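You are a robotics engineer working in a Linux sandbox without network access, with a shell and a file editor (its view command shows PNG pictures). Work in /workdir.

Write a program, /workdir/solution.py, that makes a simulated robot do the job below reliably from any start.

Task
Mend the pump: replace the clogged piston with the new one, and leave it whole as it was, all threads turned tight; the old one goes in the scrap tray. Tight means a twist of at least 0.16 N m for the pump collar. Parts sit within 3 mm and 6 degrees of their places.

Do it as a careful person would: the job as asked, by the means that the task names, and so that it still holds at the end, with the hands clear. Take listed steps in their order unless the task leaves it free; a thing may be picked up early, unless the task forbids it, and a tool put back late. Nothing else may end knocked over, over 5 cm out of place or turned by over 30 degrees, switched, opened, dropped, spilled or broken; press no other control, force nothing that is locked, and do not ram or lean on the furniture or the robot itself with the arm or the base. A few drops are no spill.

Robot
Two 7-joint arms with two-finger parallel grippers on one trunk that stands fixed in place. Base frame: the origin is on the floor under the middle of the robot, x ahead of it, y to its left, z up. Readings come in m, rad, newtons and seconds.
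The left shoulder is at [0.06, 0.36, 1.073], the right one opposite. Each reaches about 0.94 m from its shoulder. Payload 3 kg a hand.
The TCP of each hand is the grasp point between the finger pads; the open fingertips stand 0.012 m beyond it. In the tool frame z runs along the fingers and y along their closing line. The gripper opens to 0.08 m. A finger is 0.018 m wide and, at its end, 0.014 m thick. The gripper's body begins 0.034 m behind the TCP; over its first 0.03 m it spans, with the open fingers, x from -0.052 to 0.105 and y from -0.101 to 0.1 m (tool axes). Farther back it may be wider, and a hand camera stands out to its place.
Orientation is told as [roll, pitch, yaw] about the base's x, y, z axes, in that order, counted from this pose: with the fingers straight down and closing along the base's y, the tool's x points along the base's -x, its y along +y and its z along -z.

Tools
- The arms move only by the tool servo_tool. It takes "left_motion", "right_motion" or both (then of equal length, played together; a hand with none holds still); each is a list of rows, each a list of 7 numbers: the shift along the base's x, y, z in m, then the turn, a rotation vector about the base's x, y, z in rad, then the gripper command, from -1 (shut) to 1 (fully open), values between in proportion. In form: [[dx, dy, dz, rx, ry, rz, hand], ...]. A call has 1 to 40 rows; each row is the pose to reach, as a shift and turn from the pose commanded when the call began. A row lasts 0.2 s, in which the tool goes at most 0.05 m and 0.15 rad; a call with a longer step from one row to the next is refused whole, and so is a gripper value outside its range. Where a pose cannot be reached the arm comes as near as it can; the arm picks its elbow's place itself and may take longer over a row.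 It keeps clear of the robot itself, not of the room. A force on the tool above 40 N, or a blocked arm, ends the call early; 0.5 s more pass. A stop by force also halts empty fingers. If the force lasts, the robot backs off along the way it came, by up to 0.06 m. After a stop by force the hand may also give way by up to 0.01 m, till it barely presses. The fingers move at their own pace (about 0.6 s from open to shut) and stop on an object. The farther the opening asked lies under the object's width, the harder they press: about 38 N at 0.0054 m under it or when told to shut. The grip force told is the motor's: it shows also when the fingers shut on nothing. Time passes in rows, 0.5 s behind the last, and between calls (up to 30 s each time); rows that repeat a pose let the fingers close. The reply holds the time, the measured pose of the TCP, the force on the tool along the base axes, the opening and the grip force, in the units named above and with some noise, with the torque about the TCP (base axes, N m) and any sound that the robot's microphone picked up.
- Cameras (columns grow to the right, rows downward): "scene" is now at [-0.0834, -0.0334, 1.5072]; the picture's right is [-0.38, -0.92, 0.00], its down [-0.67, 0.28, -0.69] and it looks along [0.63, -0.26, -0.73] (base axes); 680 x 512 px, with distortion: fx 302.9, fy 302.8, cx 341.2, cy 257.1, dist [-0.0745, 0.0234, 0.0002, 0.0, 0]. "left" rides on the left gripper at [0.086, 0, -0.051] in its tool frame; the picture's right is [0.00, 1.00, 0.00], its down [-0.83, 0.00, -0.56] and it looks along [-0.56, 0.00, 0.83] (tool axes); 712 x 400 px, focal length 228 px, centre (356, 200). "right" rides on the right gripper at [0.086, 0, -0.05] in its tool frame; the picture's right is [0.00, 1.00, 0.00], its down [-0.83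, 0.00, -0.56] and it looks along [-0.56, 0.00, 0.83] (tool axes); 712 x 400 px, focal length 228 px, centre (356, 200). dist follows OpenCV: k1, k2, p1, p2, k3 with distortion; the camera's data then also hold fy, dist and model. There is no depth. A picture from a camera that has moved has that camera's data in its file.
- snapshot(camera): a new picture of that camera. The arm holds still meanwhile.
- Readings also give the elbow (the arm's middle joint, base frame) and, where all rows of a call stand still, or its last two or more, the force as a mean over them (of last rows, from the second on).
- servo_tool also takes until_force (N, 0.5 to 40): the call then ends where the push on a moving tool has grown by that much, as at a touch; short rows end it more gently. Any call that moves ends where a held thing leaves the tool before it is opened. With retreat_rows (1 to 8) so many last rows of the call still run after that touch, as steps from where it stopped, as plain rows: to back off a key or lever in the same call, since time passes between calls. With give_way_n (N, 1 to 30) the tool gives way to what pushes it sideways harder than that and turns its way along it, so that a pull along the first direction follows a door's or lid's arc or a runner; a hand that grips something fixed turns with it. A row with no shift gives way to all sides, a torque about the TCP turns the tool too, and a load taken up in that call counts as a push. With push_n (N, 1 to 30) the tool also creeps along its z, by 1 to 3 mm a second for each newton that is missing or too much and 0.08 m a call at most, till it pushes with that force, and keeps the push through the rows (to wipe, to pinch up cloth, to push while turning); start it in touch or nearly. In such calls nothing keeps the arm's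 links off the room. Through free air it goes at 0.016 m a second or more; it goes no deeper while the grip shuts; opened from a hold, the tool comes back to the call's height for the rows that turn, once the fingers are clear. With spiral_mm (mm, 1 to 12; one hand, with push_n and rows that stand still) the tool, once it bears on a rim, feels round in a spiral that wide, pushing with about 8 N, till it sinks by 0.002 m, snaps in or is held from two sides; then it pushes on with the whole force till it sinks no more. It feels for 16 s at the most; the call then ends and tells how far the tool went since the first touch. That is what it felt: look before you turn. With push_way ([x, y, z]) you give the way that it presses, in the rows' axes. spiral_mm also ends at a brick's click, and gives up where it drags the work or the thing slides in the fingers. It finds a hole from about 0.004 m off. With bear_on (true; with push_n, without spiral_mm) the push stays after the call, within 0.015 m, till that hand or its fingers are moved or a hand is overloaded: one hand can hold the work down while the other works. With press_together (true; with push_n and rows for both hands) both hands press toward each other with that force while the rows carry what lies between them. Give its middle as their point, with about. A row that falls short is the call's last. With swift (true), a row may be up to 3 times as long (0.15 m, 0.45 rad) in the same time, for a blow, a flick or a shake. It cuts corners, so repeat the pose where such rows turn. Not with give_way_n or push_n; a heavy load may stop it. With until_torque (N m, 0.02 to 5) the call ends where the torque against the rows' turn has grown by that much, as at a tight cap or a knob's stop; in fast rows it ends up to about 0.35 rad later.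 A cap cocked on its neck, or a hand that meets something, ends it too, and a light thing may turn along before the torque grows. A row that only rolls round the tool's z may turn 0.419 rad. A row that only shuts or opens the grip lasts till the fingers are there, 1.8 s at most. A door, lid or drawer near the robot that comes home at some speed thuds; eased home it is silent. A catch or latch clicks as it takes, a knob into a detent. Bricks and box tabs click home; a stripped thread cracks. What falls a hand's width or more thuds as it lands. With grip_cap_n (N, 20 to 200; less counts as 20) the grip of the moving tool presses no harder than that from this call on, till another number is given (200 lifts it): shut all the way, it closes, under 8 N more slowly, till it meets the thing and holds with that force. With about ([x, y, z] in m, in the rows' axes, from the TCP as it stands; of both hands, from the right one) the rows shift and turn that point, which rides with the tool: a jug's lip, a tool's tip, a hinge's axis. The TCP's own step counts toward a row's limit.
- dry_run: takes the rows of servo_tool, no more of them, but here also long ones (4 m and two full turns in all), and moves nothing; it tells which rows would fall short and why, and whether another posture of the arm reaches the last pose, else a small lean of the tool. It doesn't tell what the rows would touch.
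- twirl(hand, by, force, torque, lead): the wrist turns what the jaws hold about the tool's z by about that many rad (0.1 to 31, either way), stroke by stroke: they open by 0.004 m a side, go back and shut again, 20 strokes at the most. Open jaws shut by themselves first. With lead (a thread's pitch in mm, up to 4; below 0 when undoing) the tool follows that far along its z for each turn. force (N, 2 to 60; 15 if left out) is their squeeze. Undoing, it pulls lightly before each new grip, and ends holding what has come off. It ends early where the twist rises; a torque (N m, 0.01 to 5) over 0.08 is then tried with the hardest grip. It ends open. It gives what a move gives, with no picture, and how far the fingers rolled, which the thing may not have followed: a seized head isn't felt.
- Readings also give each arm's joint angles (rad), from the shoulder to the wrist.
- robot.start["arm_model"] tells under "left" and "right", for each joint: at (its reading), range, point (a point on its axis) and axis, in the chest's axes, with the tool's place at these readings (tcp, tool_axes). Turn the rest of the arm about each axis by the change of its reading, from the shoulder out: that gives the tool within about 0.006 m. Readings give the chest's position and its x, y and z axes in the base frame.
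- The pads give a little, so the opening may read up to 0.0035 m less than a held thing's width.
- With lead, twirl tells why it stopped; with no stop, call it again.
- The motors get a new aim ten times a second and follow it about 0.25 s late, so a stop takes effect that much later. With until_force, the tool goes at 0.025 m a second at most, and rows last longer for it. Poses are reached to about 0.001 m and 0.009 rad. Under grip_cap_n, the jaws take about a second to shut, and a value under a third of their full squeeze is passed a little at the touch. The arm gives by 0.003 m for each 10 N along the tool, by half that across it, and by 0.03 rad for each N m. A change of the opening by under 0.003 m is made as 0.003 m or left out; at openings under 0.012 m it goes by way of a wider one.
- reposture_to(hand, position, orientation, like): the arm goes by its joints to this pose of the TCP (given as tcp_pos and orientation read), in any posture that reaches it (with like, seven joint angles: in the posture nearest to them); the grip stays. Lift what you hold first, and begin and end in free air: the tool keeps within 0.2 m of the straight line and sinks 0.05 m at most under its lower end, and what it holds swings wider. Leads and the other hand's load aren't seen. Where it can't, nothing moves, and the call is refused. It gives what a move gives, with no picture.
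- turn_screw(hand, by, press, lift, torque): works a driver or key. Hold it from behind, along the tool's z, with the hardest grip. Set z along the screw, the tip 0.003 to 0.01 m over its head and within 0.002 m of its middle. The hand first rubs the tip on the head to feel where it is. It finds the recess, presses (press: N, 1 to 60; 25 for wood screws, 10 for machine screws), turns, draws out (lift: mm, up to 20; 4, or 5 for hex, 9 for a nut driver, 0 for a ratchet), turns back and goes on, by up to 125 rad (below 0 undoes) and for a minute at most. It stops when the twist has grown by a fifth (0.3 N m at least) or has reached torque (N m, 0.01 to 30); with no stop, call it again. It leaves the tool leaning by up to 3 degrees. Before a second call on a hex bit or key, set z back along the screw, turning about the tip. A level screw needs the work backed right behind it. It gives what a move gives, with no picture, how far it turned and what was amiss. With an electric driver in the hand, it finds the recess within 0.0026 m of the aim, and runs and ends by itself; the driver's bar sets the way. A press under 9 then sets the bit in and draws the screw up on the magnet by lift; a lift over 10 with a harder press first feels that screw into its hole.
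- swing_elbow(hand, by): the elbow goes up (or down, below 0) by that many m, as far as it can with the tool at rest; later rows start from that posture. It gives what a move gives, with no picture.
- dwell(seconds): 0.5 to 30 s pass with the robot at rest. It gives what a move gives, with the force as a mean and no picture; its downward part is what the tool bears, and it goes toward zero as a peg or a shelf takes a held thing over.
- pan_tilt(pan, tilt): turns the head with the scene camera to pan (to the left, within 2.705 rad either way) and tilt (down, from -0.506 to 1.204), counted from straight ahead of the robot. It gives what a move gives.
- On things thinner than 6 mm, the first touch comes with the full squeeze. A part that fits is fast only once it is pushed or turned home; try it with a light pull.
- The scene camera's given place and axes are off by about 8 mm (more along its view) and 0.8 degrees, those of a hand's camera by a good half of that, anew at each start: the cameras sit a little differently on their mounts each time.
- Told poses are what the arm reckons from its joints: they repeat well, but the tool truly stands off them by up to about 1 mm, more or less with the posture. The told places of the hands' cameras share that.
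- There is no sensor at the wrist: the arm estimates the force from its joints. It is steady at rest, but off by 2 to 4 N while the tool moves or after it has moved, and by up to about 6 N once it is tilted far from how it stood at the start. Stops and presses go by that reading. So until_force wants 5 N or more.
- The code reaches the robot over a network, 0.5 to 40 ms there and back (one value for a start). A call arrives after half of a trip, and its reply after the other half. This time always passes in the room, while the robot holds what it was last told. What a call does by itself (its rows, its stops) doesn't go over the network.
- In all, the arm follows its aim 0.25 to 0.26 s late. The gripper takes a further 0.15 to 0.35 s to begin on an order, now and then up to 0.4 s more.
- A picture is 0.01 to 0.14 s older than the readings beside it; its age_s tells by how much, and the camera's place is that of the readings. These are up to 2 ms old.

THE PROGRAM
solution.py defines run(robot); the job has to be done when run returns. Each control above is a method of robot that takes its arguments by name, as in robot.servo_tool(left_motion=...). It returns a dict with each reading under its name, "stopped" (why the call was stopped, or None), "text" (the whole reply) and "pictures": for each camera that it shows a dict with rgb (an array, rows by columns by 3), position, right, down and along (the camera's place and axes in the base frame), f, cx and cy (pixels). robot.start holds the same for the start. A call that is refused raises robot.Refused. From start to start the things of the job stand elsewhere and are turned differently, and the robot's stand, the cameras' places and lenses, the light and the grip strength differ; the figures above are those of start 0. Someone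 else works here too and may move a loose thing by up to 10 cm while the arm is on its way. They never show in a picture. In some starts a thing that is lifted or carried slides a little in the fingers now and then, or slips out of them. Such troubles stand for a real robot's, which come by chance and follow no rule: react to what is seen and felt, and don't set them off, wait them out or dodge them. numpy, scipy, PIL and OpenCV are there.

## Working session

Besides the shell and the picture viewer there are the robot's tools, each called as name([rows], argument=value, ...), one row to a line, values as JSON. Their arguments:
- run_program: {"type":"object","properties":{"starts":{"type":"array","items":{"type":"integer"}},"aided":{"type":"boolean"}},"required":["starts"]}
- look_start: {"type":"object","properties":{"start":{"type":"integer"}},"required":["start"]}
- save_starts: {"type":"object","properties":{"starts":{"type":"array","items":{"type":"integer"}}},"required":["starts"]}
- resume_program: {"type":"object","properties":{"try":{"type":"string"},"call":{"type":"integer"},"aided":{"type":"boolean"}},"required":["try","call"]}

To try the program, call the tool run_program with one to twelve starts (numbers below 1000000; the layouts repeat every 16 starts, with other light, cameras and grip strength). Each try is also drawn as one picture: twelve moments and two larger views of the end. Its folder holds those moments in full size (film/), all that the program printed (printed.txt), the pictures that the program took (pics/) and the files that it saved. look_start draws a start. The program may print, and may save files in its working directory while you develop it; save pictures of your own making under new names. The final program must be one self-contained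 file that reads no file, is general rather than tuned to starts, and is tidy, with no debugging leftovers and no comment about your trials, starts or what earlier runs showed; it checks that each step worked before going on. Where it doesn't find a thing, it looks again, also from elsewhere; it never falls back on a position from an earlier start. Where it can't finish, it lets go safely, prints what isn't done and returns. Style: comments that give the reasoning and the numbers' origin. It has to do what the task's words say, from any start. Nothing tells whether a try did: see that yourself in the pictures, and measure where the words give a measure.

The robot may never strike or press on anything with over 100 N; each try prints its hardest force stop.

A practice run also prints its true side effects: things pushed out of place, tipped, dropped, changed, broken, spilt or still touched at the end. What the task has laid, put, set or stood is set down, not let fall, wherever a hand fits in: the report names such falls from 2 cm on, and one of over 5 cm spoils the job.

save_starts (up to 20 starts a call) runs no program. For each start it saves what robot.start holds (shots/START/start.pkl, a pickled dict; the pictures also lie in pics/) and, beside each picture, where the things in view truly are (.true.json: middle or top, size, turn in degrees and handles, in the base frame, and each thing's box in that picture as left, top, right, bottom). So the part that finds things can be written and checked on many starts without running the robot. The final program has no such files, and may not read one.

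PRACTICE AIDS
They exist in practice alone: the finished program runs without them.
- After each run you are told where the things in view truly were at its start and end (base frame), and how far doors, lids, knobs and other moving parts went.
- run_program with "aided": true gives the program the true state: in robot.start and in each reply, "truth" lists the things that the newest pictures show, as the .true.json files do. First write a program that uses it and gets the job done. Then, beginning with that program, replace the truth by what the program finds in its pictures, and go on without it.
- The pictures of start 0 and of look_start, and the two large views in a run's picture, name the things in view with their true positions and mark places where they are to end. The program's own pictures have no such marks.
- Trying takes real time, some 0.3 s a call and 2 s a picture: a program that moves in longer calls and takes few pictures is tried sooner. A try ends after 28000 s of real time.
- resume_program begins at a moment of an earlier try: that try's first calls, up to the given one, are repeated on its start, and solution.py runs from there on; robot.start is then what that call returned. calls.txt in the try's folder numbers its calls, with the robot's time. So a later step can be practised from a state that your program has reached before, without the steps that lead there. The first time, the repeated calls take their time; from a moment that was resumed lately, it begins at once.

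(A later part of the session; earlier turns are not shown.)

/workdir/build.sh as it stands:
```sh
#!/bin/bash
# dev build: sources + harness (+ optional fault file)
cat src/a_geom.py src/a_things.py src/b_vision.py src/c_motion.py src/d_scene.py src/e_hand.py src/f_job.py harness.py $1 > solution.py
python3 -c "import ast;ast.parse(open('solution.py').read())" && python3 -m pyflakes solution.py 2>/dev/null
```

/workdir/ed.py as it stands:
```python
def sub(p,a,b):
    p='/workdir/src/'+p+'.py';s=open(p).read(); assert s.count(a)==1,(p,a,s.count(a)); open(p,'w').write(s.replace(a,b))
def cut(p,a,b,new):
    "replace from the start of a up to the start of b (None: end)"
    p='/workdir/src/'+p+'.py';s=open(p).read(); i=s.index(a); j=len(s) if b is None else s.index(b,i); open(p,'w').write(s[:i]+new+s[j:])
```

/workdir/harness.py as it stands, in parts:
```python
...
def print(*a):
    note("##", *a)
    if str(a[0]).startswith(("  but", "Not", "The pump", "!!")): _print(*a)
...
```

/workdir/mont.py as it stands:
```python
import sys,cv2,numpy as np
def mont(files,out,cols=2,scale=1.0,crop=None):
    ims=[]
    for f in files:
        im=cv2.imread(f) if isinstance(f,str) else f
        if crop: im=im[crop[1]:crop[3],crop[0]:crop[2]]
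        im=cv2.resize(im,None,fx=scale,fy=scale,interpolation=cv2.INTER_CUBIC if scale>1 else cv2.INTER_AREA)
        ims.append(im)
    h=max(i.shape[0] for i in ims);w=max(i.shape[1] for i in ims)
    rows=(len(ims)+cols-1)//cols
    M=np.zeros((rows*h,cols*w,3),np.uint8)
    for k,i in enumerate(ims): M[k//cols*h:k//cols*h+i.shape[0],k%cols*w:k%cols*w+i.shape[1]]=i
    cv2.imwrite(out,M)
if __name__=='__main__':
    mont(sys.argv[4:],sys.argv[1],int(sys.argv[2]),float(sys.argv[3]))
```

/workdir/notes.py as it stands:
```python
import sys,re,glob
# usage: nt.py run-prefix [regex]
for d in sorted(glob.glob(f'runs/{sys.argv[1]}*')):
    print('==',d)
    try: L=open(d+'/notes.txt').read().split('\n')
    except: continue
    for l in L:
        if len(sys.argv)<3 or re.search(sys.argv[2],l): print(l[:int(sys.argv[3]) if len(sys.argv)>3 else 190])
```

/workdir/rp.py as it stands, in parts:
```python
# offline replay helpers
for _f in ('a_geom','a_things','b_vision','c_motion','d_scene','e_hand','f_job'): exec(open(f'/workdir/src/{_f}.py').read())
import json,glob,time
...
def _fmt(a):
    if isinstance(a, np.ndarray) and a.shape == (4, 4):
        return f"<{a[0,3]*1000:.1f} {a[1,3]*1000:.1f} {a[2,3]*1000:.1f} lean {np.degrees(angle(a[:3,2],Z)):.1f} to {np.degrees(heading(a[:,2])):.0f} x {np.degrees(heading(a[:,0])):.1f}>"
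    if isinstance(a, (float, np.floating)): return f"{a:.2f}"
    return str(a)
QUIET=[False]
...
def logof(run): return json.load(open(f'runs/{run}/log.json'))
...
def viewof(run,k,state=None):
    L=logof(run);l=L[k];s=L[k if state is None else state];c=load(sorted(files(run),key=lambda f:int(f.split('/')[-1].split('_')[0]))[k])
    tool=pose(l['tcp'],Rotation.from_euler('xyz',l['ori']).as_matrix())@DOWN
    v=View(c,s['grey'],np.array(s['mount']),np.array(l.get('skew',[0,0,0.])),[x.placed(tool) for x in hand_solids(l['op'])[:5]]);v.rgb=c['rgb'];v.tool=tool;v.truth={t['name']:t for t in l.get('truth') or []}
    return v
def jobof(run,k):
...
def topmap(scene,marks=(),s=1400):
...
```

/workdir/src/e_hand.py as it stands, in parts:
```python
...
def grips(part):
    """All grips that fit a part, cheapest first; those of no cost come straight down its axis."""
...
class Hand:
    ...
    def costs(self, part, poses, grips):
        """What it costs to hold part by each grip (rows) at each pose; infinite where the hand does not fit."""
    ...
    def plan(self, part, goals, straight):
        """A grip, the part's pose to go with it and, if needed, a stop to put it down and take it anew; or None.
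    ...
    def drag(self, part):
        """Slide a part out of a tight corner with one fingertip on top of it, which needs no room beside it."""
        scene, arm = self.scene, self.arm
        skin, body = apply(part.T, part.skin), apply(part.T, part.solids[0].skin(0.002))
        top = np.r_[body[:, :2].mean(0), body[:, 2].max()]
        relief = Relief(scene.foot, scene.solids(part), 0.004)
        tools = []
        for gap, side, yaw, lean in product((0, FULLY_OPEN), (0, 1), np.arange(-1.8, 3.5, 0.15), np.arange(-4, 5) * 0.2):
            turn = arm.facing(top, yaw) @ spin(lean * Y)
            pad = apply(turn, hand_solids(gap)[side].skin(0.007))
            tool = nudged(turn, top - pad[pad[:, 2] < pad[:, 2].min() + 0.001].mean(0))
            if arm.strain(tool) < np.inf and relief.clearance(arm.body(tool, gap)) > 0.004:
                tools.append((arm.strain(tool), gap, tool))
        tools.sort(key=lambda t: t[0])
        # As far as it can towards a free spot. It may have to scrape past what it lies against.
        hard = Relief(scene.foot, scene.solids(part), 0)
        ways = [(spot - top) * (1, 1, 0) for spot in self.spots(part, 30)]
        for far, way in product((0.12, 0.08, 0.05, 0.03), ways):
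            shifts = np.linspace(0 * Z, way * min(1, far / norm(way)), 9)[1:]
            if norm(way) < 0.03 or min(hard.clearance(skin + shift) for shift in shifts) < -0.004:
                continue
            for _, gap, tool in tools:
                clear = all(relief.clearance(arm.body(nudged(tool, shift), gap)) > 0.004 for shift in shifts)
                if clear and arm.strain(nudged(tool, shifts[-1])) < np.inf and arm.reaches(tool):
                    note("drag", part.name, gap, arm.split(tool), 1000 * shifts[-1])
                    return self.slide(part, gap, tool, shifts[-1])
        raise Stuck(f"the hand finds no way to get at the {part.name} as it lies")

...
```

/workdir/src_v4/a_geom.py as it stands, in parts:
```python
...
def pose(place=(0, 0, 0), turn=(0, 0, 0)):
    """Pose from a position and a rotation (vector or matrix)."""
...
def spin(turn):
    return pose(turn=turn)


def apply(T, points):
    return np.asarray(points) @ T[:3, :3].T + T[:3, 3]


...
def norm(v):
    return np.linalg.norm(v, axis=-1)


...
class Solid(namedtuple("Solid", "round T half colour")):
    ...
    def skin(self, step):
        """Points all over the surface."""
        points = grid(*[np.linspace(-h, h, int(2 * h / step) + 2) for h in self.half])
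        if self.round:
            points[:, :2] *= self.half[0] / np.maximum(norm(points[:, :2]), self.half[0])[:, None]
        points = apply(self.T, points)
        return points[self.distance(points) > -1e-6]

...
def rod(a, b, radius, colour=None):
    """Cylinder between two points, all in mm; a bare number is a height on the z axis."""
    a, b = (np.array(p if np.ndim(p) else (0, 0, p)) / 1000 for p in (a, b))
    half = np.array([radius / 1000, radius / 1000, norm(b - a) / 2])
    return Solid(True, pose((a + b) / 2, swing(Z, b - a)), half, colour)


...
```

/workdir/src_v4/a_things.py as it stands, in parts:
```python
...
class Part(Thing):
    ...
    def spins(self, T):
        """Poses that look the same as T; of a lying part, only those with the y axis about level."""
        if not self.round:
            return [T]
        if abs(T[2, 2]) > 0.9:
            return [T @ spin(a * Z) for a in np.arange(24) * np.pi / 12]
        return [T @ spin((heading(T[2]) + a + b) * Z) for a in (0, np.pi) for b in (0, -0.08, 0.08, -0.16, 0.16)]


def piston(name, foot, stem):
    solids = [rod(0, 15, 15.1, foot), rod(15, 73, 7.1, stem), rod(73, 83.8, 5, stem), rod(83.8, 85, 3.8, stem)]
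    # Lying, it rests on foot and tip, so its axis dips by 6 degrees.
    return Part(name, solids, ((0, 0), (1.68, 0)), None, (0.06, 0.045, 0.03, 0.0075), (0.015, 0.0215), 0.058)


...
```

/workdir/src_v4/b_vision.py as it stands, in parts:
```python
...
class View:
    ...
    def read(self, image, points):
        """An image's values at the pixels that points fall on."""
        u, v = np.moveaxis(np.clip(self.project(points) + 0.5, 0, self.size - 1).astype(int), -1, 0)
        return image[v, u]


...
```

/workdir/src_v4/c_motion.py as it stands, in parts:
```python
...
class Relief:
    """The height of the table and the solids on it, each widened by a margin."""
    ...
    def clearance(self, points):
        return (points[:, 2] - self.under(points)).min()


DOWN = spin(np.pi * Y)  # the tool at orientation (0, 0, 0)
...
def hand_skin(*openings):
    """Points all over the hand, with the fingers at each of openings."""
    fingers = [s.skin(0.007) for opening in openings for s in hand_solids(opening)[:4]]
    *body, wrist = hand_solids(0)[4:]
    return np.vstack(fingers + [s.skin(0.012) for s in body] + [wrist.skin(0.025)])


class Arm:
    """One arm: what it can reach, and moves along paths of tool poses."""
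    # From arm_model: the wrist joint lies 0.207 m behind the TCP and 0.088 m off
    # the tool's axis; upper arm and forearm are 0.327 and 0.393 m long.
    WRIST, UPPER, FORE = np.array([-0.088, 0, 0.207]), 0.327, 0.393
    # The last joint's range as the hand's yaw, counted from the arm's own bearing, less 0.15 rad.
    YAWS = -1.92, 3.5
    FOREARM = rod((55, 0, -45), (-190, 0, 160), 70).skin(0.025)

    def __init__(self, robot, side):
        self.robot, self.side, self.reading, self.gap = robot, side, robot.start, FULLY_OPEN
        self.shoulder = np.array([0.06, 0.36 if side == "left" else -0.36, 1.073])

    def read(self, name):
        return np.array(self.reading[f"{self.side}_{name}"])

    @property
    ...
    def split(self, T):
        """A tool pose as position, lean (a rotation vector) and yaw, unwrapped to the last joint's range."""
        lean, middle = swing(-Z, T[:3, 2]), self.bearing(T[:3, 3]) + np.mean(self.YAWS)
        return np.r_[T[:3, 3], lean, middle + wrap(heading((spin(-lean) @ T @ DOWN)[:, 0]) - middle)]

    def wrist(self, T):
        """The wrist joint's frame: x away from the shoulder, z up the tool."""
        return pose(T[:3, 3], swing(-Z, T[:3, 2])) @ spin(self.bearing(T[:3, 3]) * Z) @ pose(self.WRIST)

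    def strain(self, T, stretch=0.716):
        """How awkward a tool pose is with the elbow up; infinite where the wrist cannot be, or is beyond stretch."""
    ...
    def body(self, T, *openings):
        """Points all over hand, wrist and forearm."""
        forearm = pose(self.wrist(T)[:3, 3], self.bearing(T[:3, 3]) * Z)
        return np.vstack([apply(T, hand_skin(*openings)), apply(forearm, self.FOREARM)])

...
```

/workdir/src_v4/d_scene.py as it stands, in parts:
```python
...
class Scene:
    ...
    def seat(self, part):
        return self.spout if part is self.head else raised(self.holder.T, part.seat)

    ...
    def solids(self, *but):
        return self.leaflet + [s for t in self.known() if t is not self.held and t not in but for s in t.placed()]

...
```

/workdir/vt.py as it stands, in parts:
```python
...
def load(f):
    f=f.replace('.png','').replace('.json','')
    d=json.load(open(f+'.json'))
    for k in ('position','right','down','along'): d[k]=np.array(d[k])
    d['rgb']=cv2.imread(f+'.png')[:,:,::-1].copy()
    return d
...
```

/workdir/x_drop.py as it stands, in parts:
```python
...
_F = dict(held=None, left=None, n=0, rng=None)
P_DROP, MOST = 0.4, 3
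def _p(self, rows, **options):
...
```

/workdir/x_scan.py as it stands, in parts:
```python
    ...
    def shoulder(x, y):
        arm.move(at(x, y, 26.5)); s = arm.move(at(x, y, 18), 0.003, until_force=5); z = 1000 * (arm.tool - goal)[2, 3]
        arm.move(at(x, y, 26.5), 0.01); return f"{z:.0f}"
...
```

```bash
cd /workdir; python3 notes.py 027_start105 "new piston|stops|dry|drag|pump" 200 | cut -c1-200; python3 notes.py 026_start105 "new piston|stops|dry|drag|pump" 200 | head -12;  python3 notes.py 023_start41 "new piston|stops|dry|drag|pump|cost [1-9]" 200 | head -14; python3 notes.py 026 "cost ([1-9]|0.[5-9])|dry" 150
```

```text
== runs/027_start105
   0.0 p-1 ## find the pump
  40.5 p6  pump 0.85 <700.5 -11.1 742.0 lean 0.0 to 0 x -0.4>
  65.0 p9  pump 0.85 <700.7 -11.1 739.3 lean 0.0 to 0 x 0.1> head 0.92 <700.8 -11.3 871.6 lean 0.0 to 0 x -90.1> mount <1.9 -1.6 -10.2 lean 0.3 to -91 x -0.5>
  65.0 p9  find new piston 0.89 <860.2 36.4 739.1 lean 0.2 to -169 x -0.1>
 227.6 p20 ## put the new piston in
 227.6 p20 ## Not finished, because the hand finds no way to get at the new piston as it lies. Still to do: put the new piston in, and all after it.
== runs/026_start105
   0.0 p-1 ## find the pump
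  39.4 p6  pump 0.84 <700.3 -11.1 741.8 lean 0.0 to 0 x -0.4>
  64.6 p9  pump 0.85 <700.5 -11.1 739.4 lean 0.0 to 0 x 0.0> head 0.93 <700.6 -11.2 871.7 lean 0.0 to 0 x -90.0> mount <2.2 -1.7 -10.3 lean 0.3 to -102 x -0.5>
  64.6 p9  find new piston 0.88 <860.3 36.4 739.2 lean 0.2 to 172 x -165.4>
 134.3 p17 check new piston 0.87 <860.1 36.2 739.2 lean 0.2 to -176 x -165.2> moved [-0.18 -0.17  0.02]
 263.8 p25 ## put the new piston in
 274.1 p26 check new piston 0.73 <860.6 37.2 738.9 lean 0.2 to -166 x 45.0> moved [ 0.67  0.44 -0.25]
 287.0 p27 held new piston 0.57 0.00 free 0.60 [ 0.71 -0.59 -0.67] [-0.36 -1.16  0.54]
 297.2 p27 lowered new piston [0.77 0.37 0.46] [0. 0.]
 300.1 p28 check new piston 0.78 <700.6 -10.8 797.8 lean 0.0 to 0 x 30.0> moved [ 0.28 -0.22  0.37]
 417.0 p33 stops [inf inf inf inf inf inf]
== runs/023_start41
   0.0 p-1 ## find the pump
  36.0 p6  pump 0.84 <700.2 -8.9 741.9 lean 0.0 to 0 x 0.1>
  61.3 p9  pump 0.84 <700.6 -8.8 739.6 lean 0.0 to 0 x 0.2> head 0.93 <700.7 -8.9 871.7 lean 0.0 to 0 x -90.0> mount <-3.8 4.1 1.5 lean 0.3 to -34 x -0.5>
  61.3 p9  find new piston 0.87 <859.4 38.9 739.5 lean 0.1 to -130 x 126.1>
 219.3 p20 ## put the new piston in
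 219.3 p20 plan cost 3.35 0.01 [array([ 0.85,  0.03,  0.81,  0.36, -0.49,  0.  ,  0.63]), array([ 0.69, -0.01,  0.87,  0.3 , -0.52,  0.  ,  0.53])]
 227.1 p21 check new piston 0.69 <860.7 38.8 739.1 lean 0.1 to -163 x 36.0> moved [ 1.3  -0.1  -0.39]
 237.2 p22 held new piston 0.48 0.09 free 0.49 [-0.56  0.51 -0.36] [-0.18  1.3   0.03]
 247.8 p22 lowered new piston [ 0.55 -0.47  0.32] [0. 0.]
 250.4 p23 check new piston 0.93 <700.7 -8.9 797.5 lean 0.0 to 0 x 30.2> moved [ 0.12 -0.12 -0.1 ]
 410.3 p35 ## The pump is mended and the clogged piston is in the scrap tray.
== runs/026_start100
  63.2 p9  plan cost 0.63 0.03 [array([ 0.7 , -0.01,  0.89,  0.01,  0.02, -0.  ,  1.57]), array([ 0.7 , -0.01,  0.89,  0.01,  0.02, -0.  ,  1.57])]
 228.7 p20 plan cost 0.81 0.01 [array([ 0.83,  0.01,  0.8 ,  0.1 , -0.28,  0.  ,  3.48]), array([ 0.7 , -0.01,  0.86, -0.29, -0.08,  0.  ,  1.83])]
== runs/026_start101
  64.2 p9  plan cost 0.64 0.03 [array([ 0.7 , -0.06,  0.89,  0.01,  0.01, -0.  ,  1.58]), array([ 0.7 , -0.06,  0.89,  0.01,  0.01, -0.  ,  1.58])]
== runs/026_start102
  66.5 p9  plan cost 0.61 0.03 [array([ 0.77, -0.22,  0.89,  0.01,  0.02, -0.  ,  0.78]), array([ 0.77, -0.22,  0.89,  0.01,  0.02, -0.  ,  0.78])]
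 232.0 p20 plan cost 0.92 0.01 [array([ 0.92, -0.45,  0.8 , -0.08, -0.37,  0.  ,  2.93]), array([ 0.77, -0.22,  0.86, -0.37,  0.  ,  0.  ,  1.56])]
 295.1 p28 plan cost 1.17 0.01 [array([ 0.83, -0.31,  0.76,  0.05, -0.07,  0.  ,  2.36]), array([ 0.69, -0.3 ,  0.76,  0.04, -0.18,  0.  ,  3.34])]
 344.1 p31 plan cost 3.55 0.01 [array([ 0.65, -0.3 ,  0.76,  0.06, -0.29,  0.  ,  0.19]), array([ 0.77, -0.23,  0.86,  1.42, -0.01,  0.  , -1.58])]
 359.6 p32 plan cost 2.28 0.01 [array([ 0.77, -0.23,  0.86,  1.42, -0.01,  0.  , -1.58])]
== runs/026_start103
  67.7 p9  plan cost 0.64 0.03 [array([ 0.7 , -0.21,  0.89,  0.  ,  0.01, -0.  ,  1.58]), array([ 0.7 , -0.21,  0.89,  0.  ,  0.01, -0.  ,  1.58])]
== runs/026_start104
  63.9 p9  plan cost 0.64 0.03 [array([ 0.7 , -0.06,  0.89,  0.01,  0.  , -0.  ,  1.58]), array([ 0.7 , -0.06,  0.89,  0.01,  0.  , -0.  ,  1.58])]
== runs/026_start105
  64.6 p9  plan cost 0.64 0.03 [array([ 0.7 , -0.01,  0.89,  0.01,  0.01, -0.  ,  1.58]), array([ 0.7 , -0.01,  0.89,  0.01,  0.01, -0.  ,  1.58])]
 263.8 p25 plan cost 3.08 0.01 [array([ 0.86,  0.03,  0.81,  0.42, -0.43,  0.  ,  0.78]), array([ 0.69, -0.01,  0.87,  0.3 , -0.52,  0.  ,  0.52])]
 279.9 p26 plan cost 0.96 0.01 [array([ 0.69, -0.01,  0.87,  0.3 , -0.52,  0.  ,  0.52])]
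== runs/026_start106
  66.9 p9  plan cost 0.62 0.03 [array([ 0.7 , -0.29,  0.89,  0.01,  0.01, -0.  ,  0.79]), array([ 0.7 , -0.29,  0.89,  0.01,  0.01, -0.  ,  0.79])]
== runs/026_start107
  65.0 p9  plan cost 0.64 0.03 [array([ 0.7 , -0.16,  0.89,  0.  ,  0.01, -0.  ,  1.58]), array([ 0.7 , -0.16,  0.89,  0.  ,  0.01, -0.  ,  1.58])]
== runs/026_start108
  64.0 p9  plan cost 0.63 0.03 [array([ 0.7 , -0.01,  0.89,  0.  ,  0.01, -0.  ,  1.58]), array([ 0.7 , -0.01,  0.89,  0.  ,  0.01, -0.  ,  1.58])]
== runs/026_start109
  84.6 p12 plan cost 0.63 0.03 [array([ 0.7 , -0.01,  0.89,  0.01, -0.  ,  0.  ,  1.58]), array([ 0.7 , -0.01,  0.89,  0.01, -0.  ,  0.  ,  1.58])]
 240.5 p23 plan cost 1.75 0.01 [array([ 0.81, -0.02,  0.76,  0.08, -0.2 ,  0.  ,  3.13]), array([ 0.79, -0.12,  0.76,  0.32, -0.09,  0.  , -1.86])]
 301.1 p26 plan cost 3.38 0.01 [array([ 0.78, -0.16,  0.76,  0.35, -0.12,  0.  ,  1.25]), array([ 0.7 , -0.02,  0.86,  1.3 ,  0.35, -0.  , -1.31])]
 316.4 p27 plan cost 2.00 0.01 [array([ 0.7 , -0.02,  0.86,  1.3 ,  0.35, -0.  , -1.31])]
== runs/026_start110
  64.2 p9  plan cost 0.64 0.03 [array([ 0.7 , -0.11,  0.89,  0.  ,  0.  , -0.  ,  1.58]), array([ 0.7 , -0.11,  0.89,  0.  ,  0.  , -0.  ,  1.58])]
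 262.0 p23 plan cost 0.61 0.05 [array([ 0.58, -0.15,  0.76, -0.  ,  0.  ,  0.  ,  0.52]), array([ 0.7 , -0.11,  0.85,  0.  ,  0.  ,  0.  ,  0.79])]
== runs/026_start111
  64.8 p9  plan cost 0.64 0.03 [array([ 0.7 , -0.06,  0.89,  0.01,  0.02, -0.  ,  1.57]), array([ 0.7 , -0.06,  0.89,  0.01,  0.02, -0.  ,  1.57])]
 233.0 p21 plan cost 1.17 0.01 [array([ 0.84, -0.01,  0.8 ,  0.14, -0.35,  0.  ,  3.54]), array([ 0.7 , -0.06,  0.86, -0.37, -0.  ,  0.  ,  1.57])]
```

```bash
cd /workdir; cat > t37.py <<'EOF'
exec(open('rp.py').read())
run='027_start105';L=logof(run);k=len(L)-1
j=jobof(run,k);s=j.scene;h=j.hand;arm=j.arm;part=s.new
print(_fmt(part.T),len(h.grips[part]), s.cup.T is not None and _fmt(s.cup.T))
tight=Relief(s.foot,s.solids(part),0.004)
R=[]
for hold in (.078,.068,.06):
 for lean in np.arange(-1.5,1.5,.05):
  for a in np.arange(0,6.28,.065):
    tool=pose(part.T[:3,3])@spin(a*Z)@pose(hold*Z)@spin(lean*Y)@DOWN
    l=norm(arm.wrist(tool)[:3,3]-arm.shoulder)
    if l<.73 and arm.strain(tool,.73)<np.inf:
        R.append((hold,lean,arm.split(tool)[6],l,tight.clearance(apply(tool,hand_skin(.014,.034))),tight.clearance(arm.body(tool,.014,.034))))
R=np.array(R)
for hold in (.078,.068,.06):
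  for lim in (.68,.69,.70,.71,.716,.73):
    r=R[(R[:,0]==hold)&(R[:,3]<lim)]
    if len(r): print(hold,lim,len(r),(r[:,5]>.001).sum(),(r[:,4]>.001).sum(),r[r[:,5].argmax()]*(1,1,1,1000,1000,1000))
cv2.imwrite('v/a.png',np.hstack([cv2.resize(topmap(s),(712,400)),viewof(run,5).rgb[:,:,::-1]]))
EOF
python3 t37.py
```

```text
<859.9 36.8 739.1 lean 0.2 to -169 x -0.1> 708 <897.0 -29.8 739.1 lean 0.0 to 119 x 179.9>
0.078 0.71 91 0 76 [  0.08  -0.7    0.58 709.96  43.45  -7.29]
0.078 0.716 163 5 102 [  0.08  -0.65   0.72 715.36  50.47   3.89]
0.078 0.73 223 32 130 [  0.08  -0.8    0.98 718.18  37.45  37.45]
0.068 0.71 62 0 41 [  0.07   0.75   3.51 709.6    4.02 -19.75]
0.068 0.716 134 0 67 [  0.07  -0.65   0.58 715.16  32.32  -8.41]
0.068 0.73 194 4 89 [  0.07  -0.85   0.98 719.79  21.23  20.14]
0.06 0.71 21 0 13 [  0.06  -0.85   0.33 709.97  -8.05 -30.47]
0.06 0.716 103 0 36 [  0.06   0.7    3.38 715.66 -11.72 -16.46]
0.06 0.73 160 0 57 [  0.06  -0.6    0.52 719.94  16.65 -12.38]<string>:98: RuntimeWarning: invalid value encountered in arccos
```

View /workdir/v/a.png

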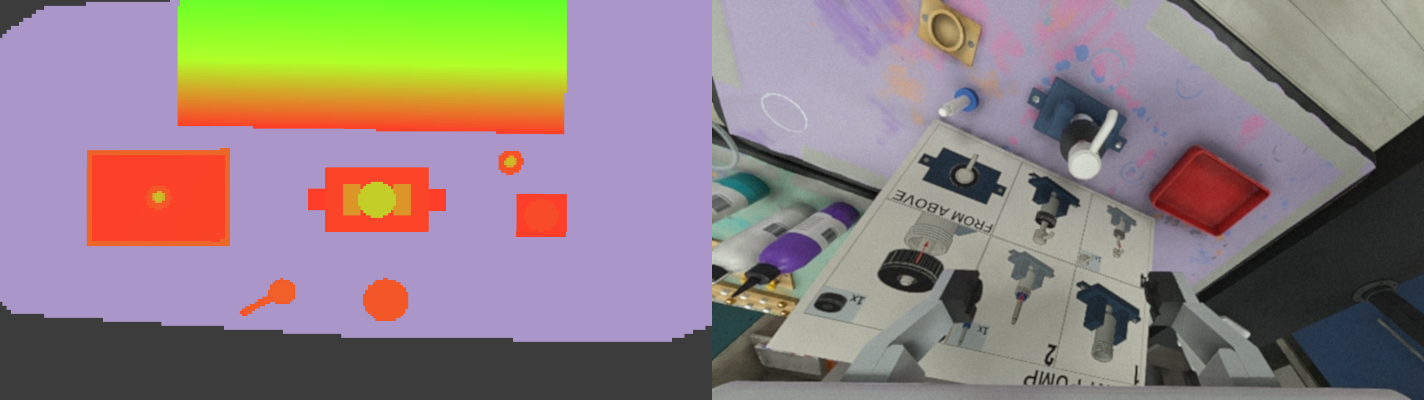

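```bash
cd /workdir; python3 - <<'EOF'
import json,glob,numpy as np
for k in range(16):
    T={}
    for f in glob.glob(f'shots/{k}/**/*.true.json',recursive=True):
        d=json.load(open(f));d=d if isinstance(d,list) else d.get('things',d)
        for t in d: T.setdefault(t['name'],t)
    if 'new piston' not in T: print(k,list(T));continue
    p=np.array(T['new piston']['centre']);c=T['pump collar'];a=np.radians(c['yaw']);q=p-c['centre']
    print(k,c['centre'][:2],c['yaw'],p,'pump frame',np.round([q[0]*np.cos(a)+q[1]*np.sin(a),-q[0]*np.sin(a)+q[1]*np.cos(a)],3),'R %.3f L %.3f'%(np.hypot(*(p[:2]-(.06,-.36))),np.hypot(*(p[:2]-(.06,.36)))),'pumpR %.3f'%np.hypot(c['centre'][0]-.06,c['centre'][1]+.36))
EOF
```

```text
0 [0.75, -0.21] 0.0 [ 0.851 -0.356  0.782] pump frame [ 0.101 -0.146] R 0.791 L 1.067 pumpR 0.706
1 [0.75, -0.01] 0.0 [ 0.671 -0.097  0.782] pump frame [-0.079 -0.087] R 0.665 L 0.763 pumpR 0.774
2 [0.7, -0.29] -45.0 [ 0.891 -0.462  0.782] pump frame [0.257 0.013] R 0.837 L 1.169 pumpR 0.644
3 [0.7, -0.11] 0.0 [ 0.855 -0.22   0.782] pump frame [ 0.155 -0.11 ] R 0.807 L 0.984 pumpR 0.687
4 [0.7, -0.01] 0.0 [0.827 0.01  0.782] pump frame [0.127 0.02 ] R 0.852 L 0.843 pumpR 0.729
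5 [0.7, -0.06] 0.0 [ 0.673 -0.159  0.782] pump frame [-0.027 -0.099] R 0.645 L 0.803 pumpR 0.707
6 [0.771, -0.219] -45.0 [ 0.917 -0.451  0.782] pump frame [ 0.267 -0.061] R 0.862 L 1.180 pumpR 0.725
7 [0.7, -0.21] 0.0 [ 0.771 -0.29   0.782] pump frame [ 0.071 -0.08 ] R 0.714 L 0.963 pumpR 0.657
8 [0.7, -0.06] 0.0 [ 0.764 -0.144  0.782] pump frame [ 0.064 -0.084] R 0.736 L 0.866 pumpR 0.707
9 [0.7, -0.01] 0.0 [0.859 0.037 0.782] pump frame [0.159 0.047] R 0.892 L 0.862 pumpR 0.729
10 [0.7, -0.29] -45.0 [ 0.791 -0.565  0.782] pump frame [ 0.259 -0.13 ] R 0.759 L 1.179 pumpR 0.644
11 [0.7, -0.16] 0.0 [ 0.824 -0.252  0.782] pump frame [ 0.124 -0.092] R 0.772 L 0.979 pumpR 0.671
12 [0.7, -0.01] 0.0 [ 0.81  -0.057  0.782] pump frame [ 0.11  -0.047] R 0.809 L 0.858 pumpR 0.729
13 [0.7, -0.01] 0.0 [ 0.795 -0.023  0.756] pump frame [ 0.095 -0.013] R 0.809 L 0.829 pumpR 0.729
14 [0.7, -0.11] 0.0 [ 0.71  -0.215  0.782] pump frame [ 0.01  -0.105] R 0.666 L 0.868 pumpR 0.687
15 [0.7, -0.06] 0.0 [ 0.841 -0.011  0.782] pump frame [0.141 0.049] R 0.855 L 0.865 pumpR 0.707
```

```bash
cd /workdir; python3 - <<'EOF'
from ed import *
sub('c_motion','''    FOREARM = rod((55, 0, -45), (-190, 0, 160), 70).skin(0.025)
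''','''    # The wrist joint's housing, and the forearm at its flattest.
    FOREARM = np.vstack([rod((0, -110, 0), (0, 110, 0), 50).skin(0.02), rod(0, (-250, 0, 90), 55).skin(0.02)])
''')
sub('a_things',"(0.06, 0.045, 0.03, 0.0075)","(0.06, 0.045, 0.03, 0.0075, 0.07, 0.08)")
sub('a_things',"for a in np.arange(24) * np.pi / 12]","for a in np.arange(36) * np.pi / 18]")
EOF
cat > t38.py <<'EOF'
exec(open('rp.py').read())
from multiprocessing import Pool
def one(a):
    QUIET[0]=True;run='027_start105';L=logof(run);k=len(L)-1;out=[]
    j=jobof(run,k);s=j.scene;h=j.hand;arm=j.arm;part=s.new
    globals()['note']=lambda *a:out.append(a)
    part.T[:2,3]=a;t=time.time()
    c=h.costs(part,part.spins(part.T),h.grips[part]);n=np.isfinite(c).sum()
    r=h.plan(part,part.spins(s.seat(part)),False) if n else None
    if r is None: return a,'R %.3f'%norm(a-arm.shoulder[:2]),n,None
    T=r[1]@r[0].T
    return a,'R %.3f'%norm(a-arm.shoulder[:2]),n,r[2] is None,round(out[-1][1],2),r[0].width,(r[0].T[:3,3]*1000).round(),'len %.4f'%norm(arm.wrist(T)[:3,3]-arm.shoulder),arm.split(T)[3:],round(time.time()-t)
for r in Pool(2).imap(one,[(.827,.01),(.841,.04),(.855,.035),(.86,.037),(.865,.04),(.87,.04),(.875,.04),(.88,.04),(.89,.04),(.87,0),(.89,0),(.9,-.08)],1): print(*r)
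EOF
timeout 560 python3 t38.py
```

```text
(0.827, 0.01) R 0.852 436 True 0.8 0.014 [ 0.  0. 60.] len 0.7134 [ 0.1  -0.28  0.    3.49] 5
(0.841, 0.04) R 0.877 179 True 1.55 0.014 [ 0.  0. 60.] len 0.7109 [ 0.26 -0.46  0.    3.66] 5
(0.855, 0.035) R 0.888 181 True 1.61 0.014 [ 2.  0. 63.] len 0.7116 [ 0.3  -0.52  0.    3.66] 5
(0.86, 0.037) R 0.893 119 True 1.8 0.014 [ 5.  0. 67.] len 0.7139 [ 0.3  -0.52  0.    3.66] 5
(0.865, 0.04) R 0.899 70 True 2.13 0.014 [ 7.  0. 69.] len 0.7113 [ 0.34 -0.59  0.    3.66] 6
(0.87, 0.04) R 0.903 32 True 2.18 0.014 [ 7.  0. 69.] len 0.7157 [ 0.34 -0.59  0.    3.66] 5
(0.875, 0.04) R 0.908 8 True 2.42 0.014 [ 8.  0. 68.] len 0.7159 [ 0.37 -0.65  0.    3.66] 5
(0.88, 0.04) R 0.912 0 None
(0.89, 0.04) R 0.921 0 None
(0.87, 0) R 0.886 363 True 1.46 0.014 [ 0.  0. 60.] len 0.7132 [ 0.2  -0.57  0.    3.49] 8
(0.89, 0) R 0.905 24 True 2.27 0.014 [ 5.  0. 66.] len 0.7158 [ 0.26 -0.71  0.    3.49] 7
(0.9, -0.08) R 0.885 458 True 1.46 0.014 [ 2.  0. 63.] len 0.7160 [ 0.18 -0.5   0.    3.49] 7
```

```bash
cd /workdir; python3 - <<'EOF'
from ed import *
sub('e_hand','''        tools.sort(key=lambda t: t[0])
''','''        tools = sorted(tools, key=lambda t: t[0]) if skin[:, 2].max() < top[2] + 0.02 else []  # not a standing piston
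''')
EOF
sed -i 's/P_DROP, MOST = 0.4, 3/P_DROP, MOST = 0.5, 4/' x_drop.py; ./build.sh x_drop.py
```

```text
(no output)
```

run_program(starts=[57,63,68,70,73,74,75,78], aided=true)

```text
start 57: the program ran to its end; ended at 428 s after 273 calls; force stops 0; side effects: none; picture: runs/028_start57/film.png
truly, at the start (base frame, m): new piston middle [0.859, 0.037, 0.782], turned -146.0 degrees; pump collar middle [0.7, -0.01, 0.834], turned 0.0 degrees; pump head middle [0.7, -0.03, 0.884], turned 0.0 degrees; clogged piston middle [0.7, -0.01, 0.84], turned 0.0 degrees; scrap top [0.44, -0.01, 0.744], turned 0.0 degrees; leaflet middle [0.684, 0.181, 0.873], turned 1.0 degrees; leaflet middle [0.655, 0.401, 0.873], turned -180.0 degrees
truly, at the end (base frame, m): new piston middle [0.7, -0.009, 0.841], turned 125.0 degrees; pump collar middle [0.7, -0.01, 0.834], turned -143.0 degrees; pump head middle [0.7, -0.03, 0.884], turned 0.0 degrees; clogged piston middle [0.439, -0.007, 0.786], turned 10.0 degrees; scrap top [0.44, -0.01, 0.744], turned 0.0 degrees; leaflet middle [0.684, 0.181, 0.873], turned 1.0 degrees; scrap tray middle [0.44, -0.01, 0.755], turned 0.0 degrees; splash guard middle [0.36, 0.543, 0.793], turned -180.0 degrees; splash guard middle [0.36, 0.578, 0.793], turned -180.0 degrees; splash guard middle [0.36, 0.612, 0.793], turned -180.0 degrees; splash guard middle [0.36, 0.647, 0.793], turned -180.0 degrees
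The pump is mended and the clogged piston is in the scrap tray.

start 63: the program ran to its end; ended at 719 s after 467 calls; force stops 0; side effects: none; picture: runs/028_start63/film.png
truly, at the start (base frame, m): new piston middle [0.841, -0.011, 0.782], turned -38.0 degrees; pump collar middle [0.7, -0.06, 0.834], turned 0.0 degrees; pump head middle [0.7, -0.08, 0.884], turned 0.0 degrees; clogged piston middle [0.7, -0.06, 0.84], turned 0.0 degrees; scrap top [0.44, -0.06, 0.744], turned 0.0 degrees; leaflet middle [0.719, 0.127, 0.873], turned 0.0 degrees; leaflet middle [0.655, 0.351, 0.873], turned -180.0 degrees; scrap tray middle [0.44, -0.06, 0.755], turned 0.0 degrees
truly, at the end (base frame, m): new piston middle [0.7, -0.06, 0.841], turned -104.0 degrees; pump collar middle [0.7, -0.06, 0.834], turned 173.0 degrees; pump head middle [0.7, -0.08, 0.884], turned 0.0 degrees; clogged piston middle [0.437, -0.058, 0.755], turned 97.0 degrees; scrap top [0.44, -0.06, 0.744], turned 0.0 degrees; leaflet middle [0.719, 0.127, 0.873], turned 0.0 degrees; scrap tray middle [0.44, -0.06, 0.755], turned 0.0 degrees; splash guard middle [0.36, 0.493, 0.793], turned -180.0 degrees; splash guard middle [0.36, 0.528, 0.793], turned -180.0 degrees; splash guard middle [0.36, 0.562, 0.793], turned -180.0 degrees; splash guard middle [0.36, 0.597, 0.793], turned -180.0 degrees
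!! dropped head [-114. -115.   41.]
  but: injected
!! dropped clogged piston [-232.   -0.  113.]
  but: injected
!! dropped new piston [120.  -0.  87.]
  but: injected
!! dropped new piston [ 87. -93.  62.]
  but: injected
  but: the collar is no longer where it was
The pump is mended and the clogged piston is in the scrap tray.

start 68: the program ran to its end; ended at 518 s after 319 calls; force stops 0; side effects: none; picture: runs/028_start68/film.png
truly, at the start (base frame, m): new piston middle [0.827, 0.01, 0.782], turned -38.0 degrees; pump collar middle [0.7, -0.01, 0.834], turned 0.0 degrees; pump head middle [0.7, -0.03, 0.884], turned 0.0 degrees; clogged piston middle [0.7, -0.01, 0.84], turned 0.0 degrees; scrap top [0.44, -0.01, 0.744], turned 0.0 degrees; leaflet middle [0.679, 0.175, 0.873], turned 0.0 degrees; leaflet middle [0.655, 0.401, 0.873], turned -180.0 degrees; scrap tray middle [0.44, -0.01, 0.755], turned 0.0 degrees
truly, at the end (base frame, m): new piston middle [0.701, -0.01, 0.841], turned -138.0 degrees; pump collar middle [0.7, -0.01, 0.834], turned -143.0 degrees; pump head middle [0.7, -0.03, 0.884], turned 0.0 degrees; clogged piston middle [0.44, -0.008, 0.786], turned 10.0 degrees; scrap top [0.44, -0.01, 0.744], turned 0.0 degrees; leaflet middle [0.679, 0.175, 0.873], turned 0.0 degrees; scrap tray middle [0.44, -0.01, 0.755], turned 0.0 degrees; splash guard middle [0.36, 0.543, 0.793], turned -180.0 degrees; splash guard middle [0.36, 0.578, 0.793], turned -180.0 degrees; splash guard middle [0.36, 0.612, 0.793], turned -180.0 degrees; splash guard middle [0.36, 0.647, 0.793], turned -180.0 degrees
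!! dropped head [-120.  -17.   68.]
  but: injected
The pump is mended and the clogged piston is in the scrap tray.

start 70: the program ran to its end; ended at 1424 s after 721 calls; force stops 0; side effects: none; picture: runs/028_start70/film.png
truly, at the start (base frame, m): new piston middle [0.917, -0.451, 0.782], turned -111.0 degrees; pump collar middle [0.771, -0.219, 0.834], turned -45.0 degrees; pump head middle [0.757, -0.233, 0.884], turned -45.0 degrees; clogged piston middle [0.771, -0.219, 0.84], turned -45.0 degrees; scrap top [0.587, -0.035, 0.744], turned -45.0 degrees; scrap tray middle [0.587, -0.035, 0.755], turned -45.0 degrees; leaflet middle [0.898, -0.08, 0.873], turned -46.0 degrees
truly, at the end (base frame, m): new piston middle [0.771, -0.219, 0.84], turned 35.0 degrees; pump collar middle [0.771, -0.219, 0.834], turned -41.0 degrees; pump head middle [0.616, -0.235, 0.752], turned 97.0 degrees; clogged piston middle [0.587, -0.032, 0.755], turned -86.0 degrees; scrap top [0.587, -0.035, 0.744], turned -45.0 degrees; scrap tray middle [0.587, -0.035, 0.755], turned -45.0 degrees; leaflet middle [0.898, -0.08, 0.873], turned -46.0 degrees
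!! dropped head [110. -63. 109.]
  but: injected
!! dropped collar [-116.    0.   90.]
  but: injected
!! dropped clogged piston [-72.  -0. 144.]
  but: injected
!! dropped new piston [120.  -0.  97.]
  but: injected
  but: the head does not show in the fingers
  but: the head does not show in the fingers
  but: the head does not show in the fingers
  but: the head does not show in the fingers
  but: the head does not show in the fingers
  but: the head does not show in the fingers
  but: the head does not show in the fingers
Not finished, because there is no room to put the head by. Still to do: put the head by, and all after it.

start 73: the program ran to its end; ended at 743 s after 472 calls; force stops 0; side effects: none; picture: runs/028_start73/film.png
truly, at the start (base frame, m): new piston middle [0.859, 0.037, 0.782], turned -146.0 degrees; pump collar middle [0.7, -0.01, 0.834], turned 0.0 degrees; pump head middle [0.7, -0.03, 0.884], turned 0.0 degrees; clogged piston middle [0.7, -0.01, 0.84], turned 0.0 degrees; scrap top [0.44, -0.01, 0.744], turned 0.0 degrees; leaflet middle [0.655, 0.401, 0.873], turned -180.0 degrees; leaflet middle [0.684, 0.181, 0.873], turned 1.0 degrees; splash guard middle [0.36, 0.543, 0.793], turned -180.0 degrees
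truly, at the end (base frame, m): new piston middle [0.7, -0.011, 0.841], turned -25.0 degrees; pump collar middle [0.7, -0.01, 0.834], turned -146.0 degrees; pump head middle [0.7, -0.03, 0.884], turned 0.0 degrees; clogged piston middle [0.44, -0.011, 0.755], turned 140.0 degrees; scrap top [0.438, -0.01, 0.744], turned 0.0 degrees; leaflet middle [0.684, 0.181, 0.873], turned 1.0 degrees; scrap tray middle [0.438, -0.01, 0.755], turned 0.0 degrees; splash guard middle [0.36, 0.543, 0.793], turned -180.0 degrees; splash guard middle [0.36, 0.578, 0.793], turned -180.0 degrees; splash guard middle [0.36, 0.612, 0.793], turned -180.0 degrees; splash guard middle [0.36, 0.647, 0.793], turned -180.0 degrees
!! dropped head [-115. -115.   40.]
  but: injected
!! dropped clogged piston [-78.  -0. 134.]
  but: injected
  but: the fingers did not get hold of the clogged piston
!! dropped new piston [ 47.   2. 190.]
  but: injected
!! dropped new piston [-65.  -4. 122.]
  but: injected
The pump is mended and the clogged piston is in the scrap tray.

start 74: the program ran to its end; ended at 460 s after 281 calls; force stops 0; side effects: none; picture: runs/028_start74/film.png
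truly, at the start (base frame, m): new piston middle [0.791, -0.565, 0.782], turned 118.0 degrees; pump collar middle [0.7, -0.29, 0.834], turned -45.0 degrees; pump head middle [0.686, -0.304, 0.884], turned -45.0 degrees; clogged piston middle [0.7, -0.29, 0.84], turned -45.0 degrees; scrap top [0.516, -0.106, 0.744], turned -45.0 degrees; scrap tray middle [0.516, -0.106, 0.755], turned -45.0 degrees
truly, at the end (base frame, m): new piston middle [0.7, -0.289, 0.84], turned 136.0 degrees; pump collar middle [0.7, -0.29, 0.834], turned 155.0 degrees; pump head middle [0.991, -0.517, 0.752], turned -60.0 degrees; clogged piston middle [0.518, -0.103, 0.786], turned -25.0 degrees; scrap top [0.516, -0.106, 0.744], turned -45.0 degrees; leaflet middle [0.821, -0.14, 0.873], turned -44.0 degrees; scrap tray middle [0.516, -0.106, 0.755], turned -45.0 degrees
!! dropped head [ 84.  -1. 122.]
  but: injected
!! dropped collar [114. -84.  75.]
  but: injected
Not finished, because the hand finds no way to get at the head as it lies. Still to do: press the head on, and all after it.

start 75: the program ran to its end; ended at 536 s after 380 calls; force stops 0; side effects: none; picture: runs/028_start75/film.png
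truly, at the start (base frame, m): new piston middle [0.824, -0.252, 0.782], turned -31.0 degrees; pump collar middle [0.7, -0.16, 0.834], turned 0.0 degrees; pump head middle [0.7, -0.18, 0.884], turned 0.0 degrees; clogged piston middle [0.7, -0.16, 0.84], turned 0.0 degrees; scrap top [0.44, -0.16, 0.744], turned 0.0 degrees; leaflet middle [0.655, 0.251, 0.873], turned -180.0 degrees; leaflet middle [0.744, 0.025, 0.873], turned -3.0 degrees
truly, at the end (base frame, m): new piston middle [0.824, -0.252, 0.782], turned -31.0 degrees; pump collar middle [0.716, -0.285, 0.75], turned -132.0 degrees; pump head middle [0.623, -0.243, 0.752], turned 29.0 degrees; clogged piston middle [0.559, -0.106, 0.753], turned -1.0 degrees; scrap top [0.438, -0.16, 0.744], turned 0.0 degrees; scrap tray middle [0.438, -0.16, 0.755], turned 0.0 degrees; leaflet middle [0.744, 0.025, 0.873], turned -3.0 degrees; splash guard middle [0.36, 0.497, 0.793], turned -180.0 degrees; splash guard middle [0.36, 0.462, 0.793], turned -180.0 degrees; splash guard middle [0.36, 0.428, 0.793], turned -180.0 degrees; splash guard middle [0.36, 0.393, 0.793], turned -180.0 degrees
!! dropped head [-96.  -0. 121.]
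  but: injected
!! dropped clogged piston [-190.   -1.  113.]
  but: injected
Not finished, because the clogged piston is not to be found. Still to do: find the parts, and all after it.

start 78: the program ran to its end; ended at 888 s after 503 calls; force stops 0; side effects: none; picture: runs/028_start78/film.png
truly, at the start (base frame, m): new piston middle [0.71, -0.215, 0.782], turned 64.0 degrees; pump collar middle [0.7, -0.11, 0.834], turned 0.0 degrees; pump head middle [0.7, -0.13, 0.884], turned 0.0 degrees; clogged piston middle [0.7, -0.11, 0.84], turned 0.0 degrees; scrap top [0.44, -0.11, 0.744], turned 0.0 degrees; splash guard middle [0.36, 0.547, 0.793], turned -180.0 degrees; splash guard middle [0.36, 0.512, 0.793], turned -180.0 degrees; splash guard middle [0.36, 0.478, 0.793], turned -180.0 degrees; splash guard middle [0.36, 0.443, 0.793], turned -180.0 degrees; scrap tray middle [0.44, -0.11, 0.755], turned 0.0 degrees; turntable base middle [0.655, 0.59, 0.783], turned -180.0 degrees
truly, at the end (base frame, m): new piston middle [0.7, -0.111, 0.841], turned 132.0 degrees; pump collar middle [0.7, -0.11, 0.834], turned -147.0 degrees; pump head middle [0.7, -0.13, 0.884], turned 0.0 degrees; clogged piston middle [0.44, -0.108, 0.786], turned 10.0 degrees; scrap top [0.44, -0.11, 0.744], turned 0.0 degrees; leaflet middle [0.751, 0.085, 0.873], turned -1.0 degrees; scrap tray middle [0.44, -0.11, 0.755], turned 0.0 degrees; splash guard middle [0.36, 0.512, 0.793], turned -180.0 degrees; splash guard middle [0.36, 0.478, 0.793], turned -180.0 degrees; splash guard middle [0.36, 0.547, 0.793], turned -180.0 degrees; splash guard middle [0.36, 0.443, 0.793], turned -180.0 degrees
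!! dropped head [-120.  -13.   80.]
  but: injected
!! dropped new piston [ 58.  -1. 170.]
  but: injected
!! dropped new piston [ 68. -47. 101.]
  but: injected
The pump is mended and the clogged piston is in the scrap tray.
```

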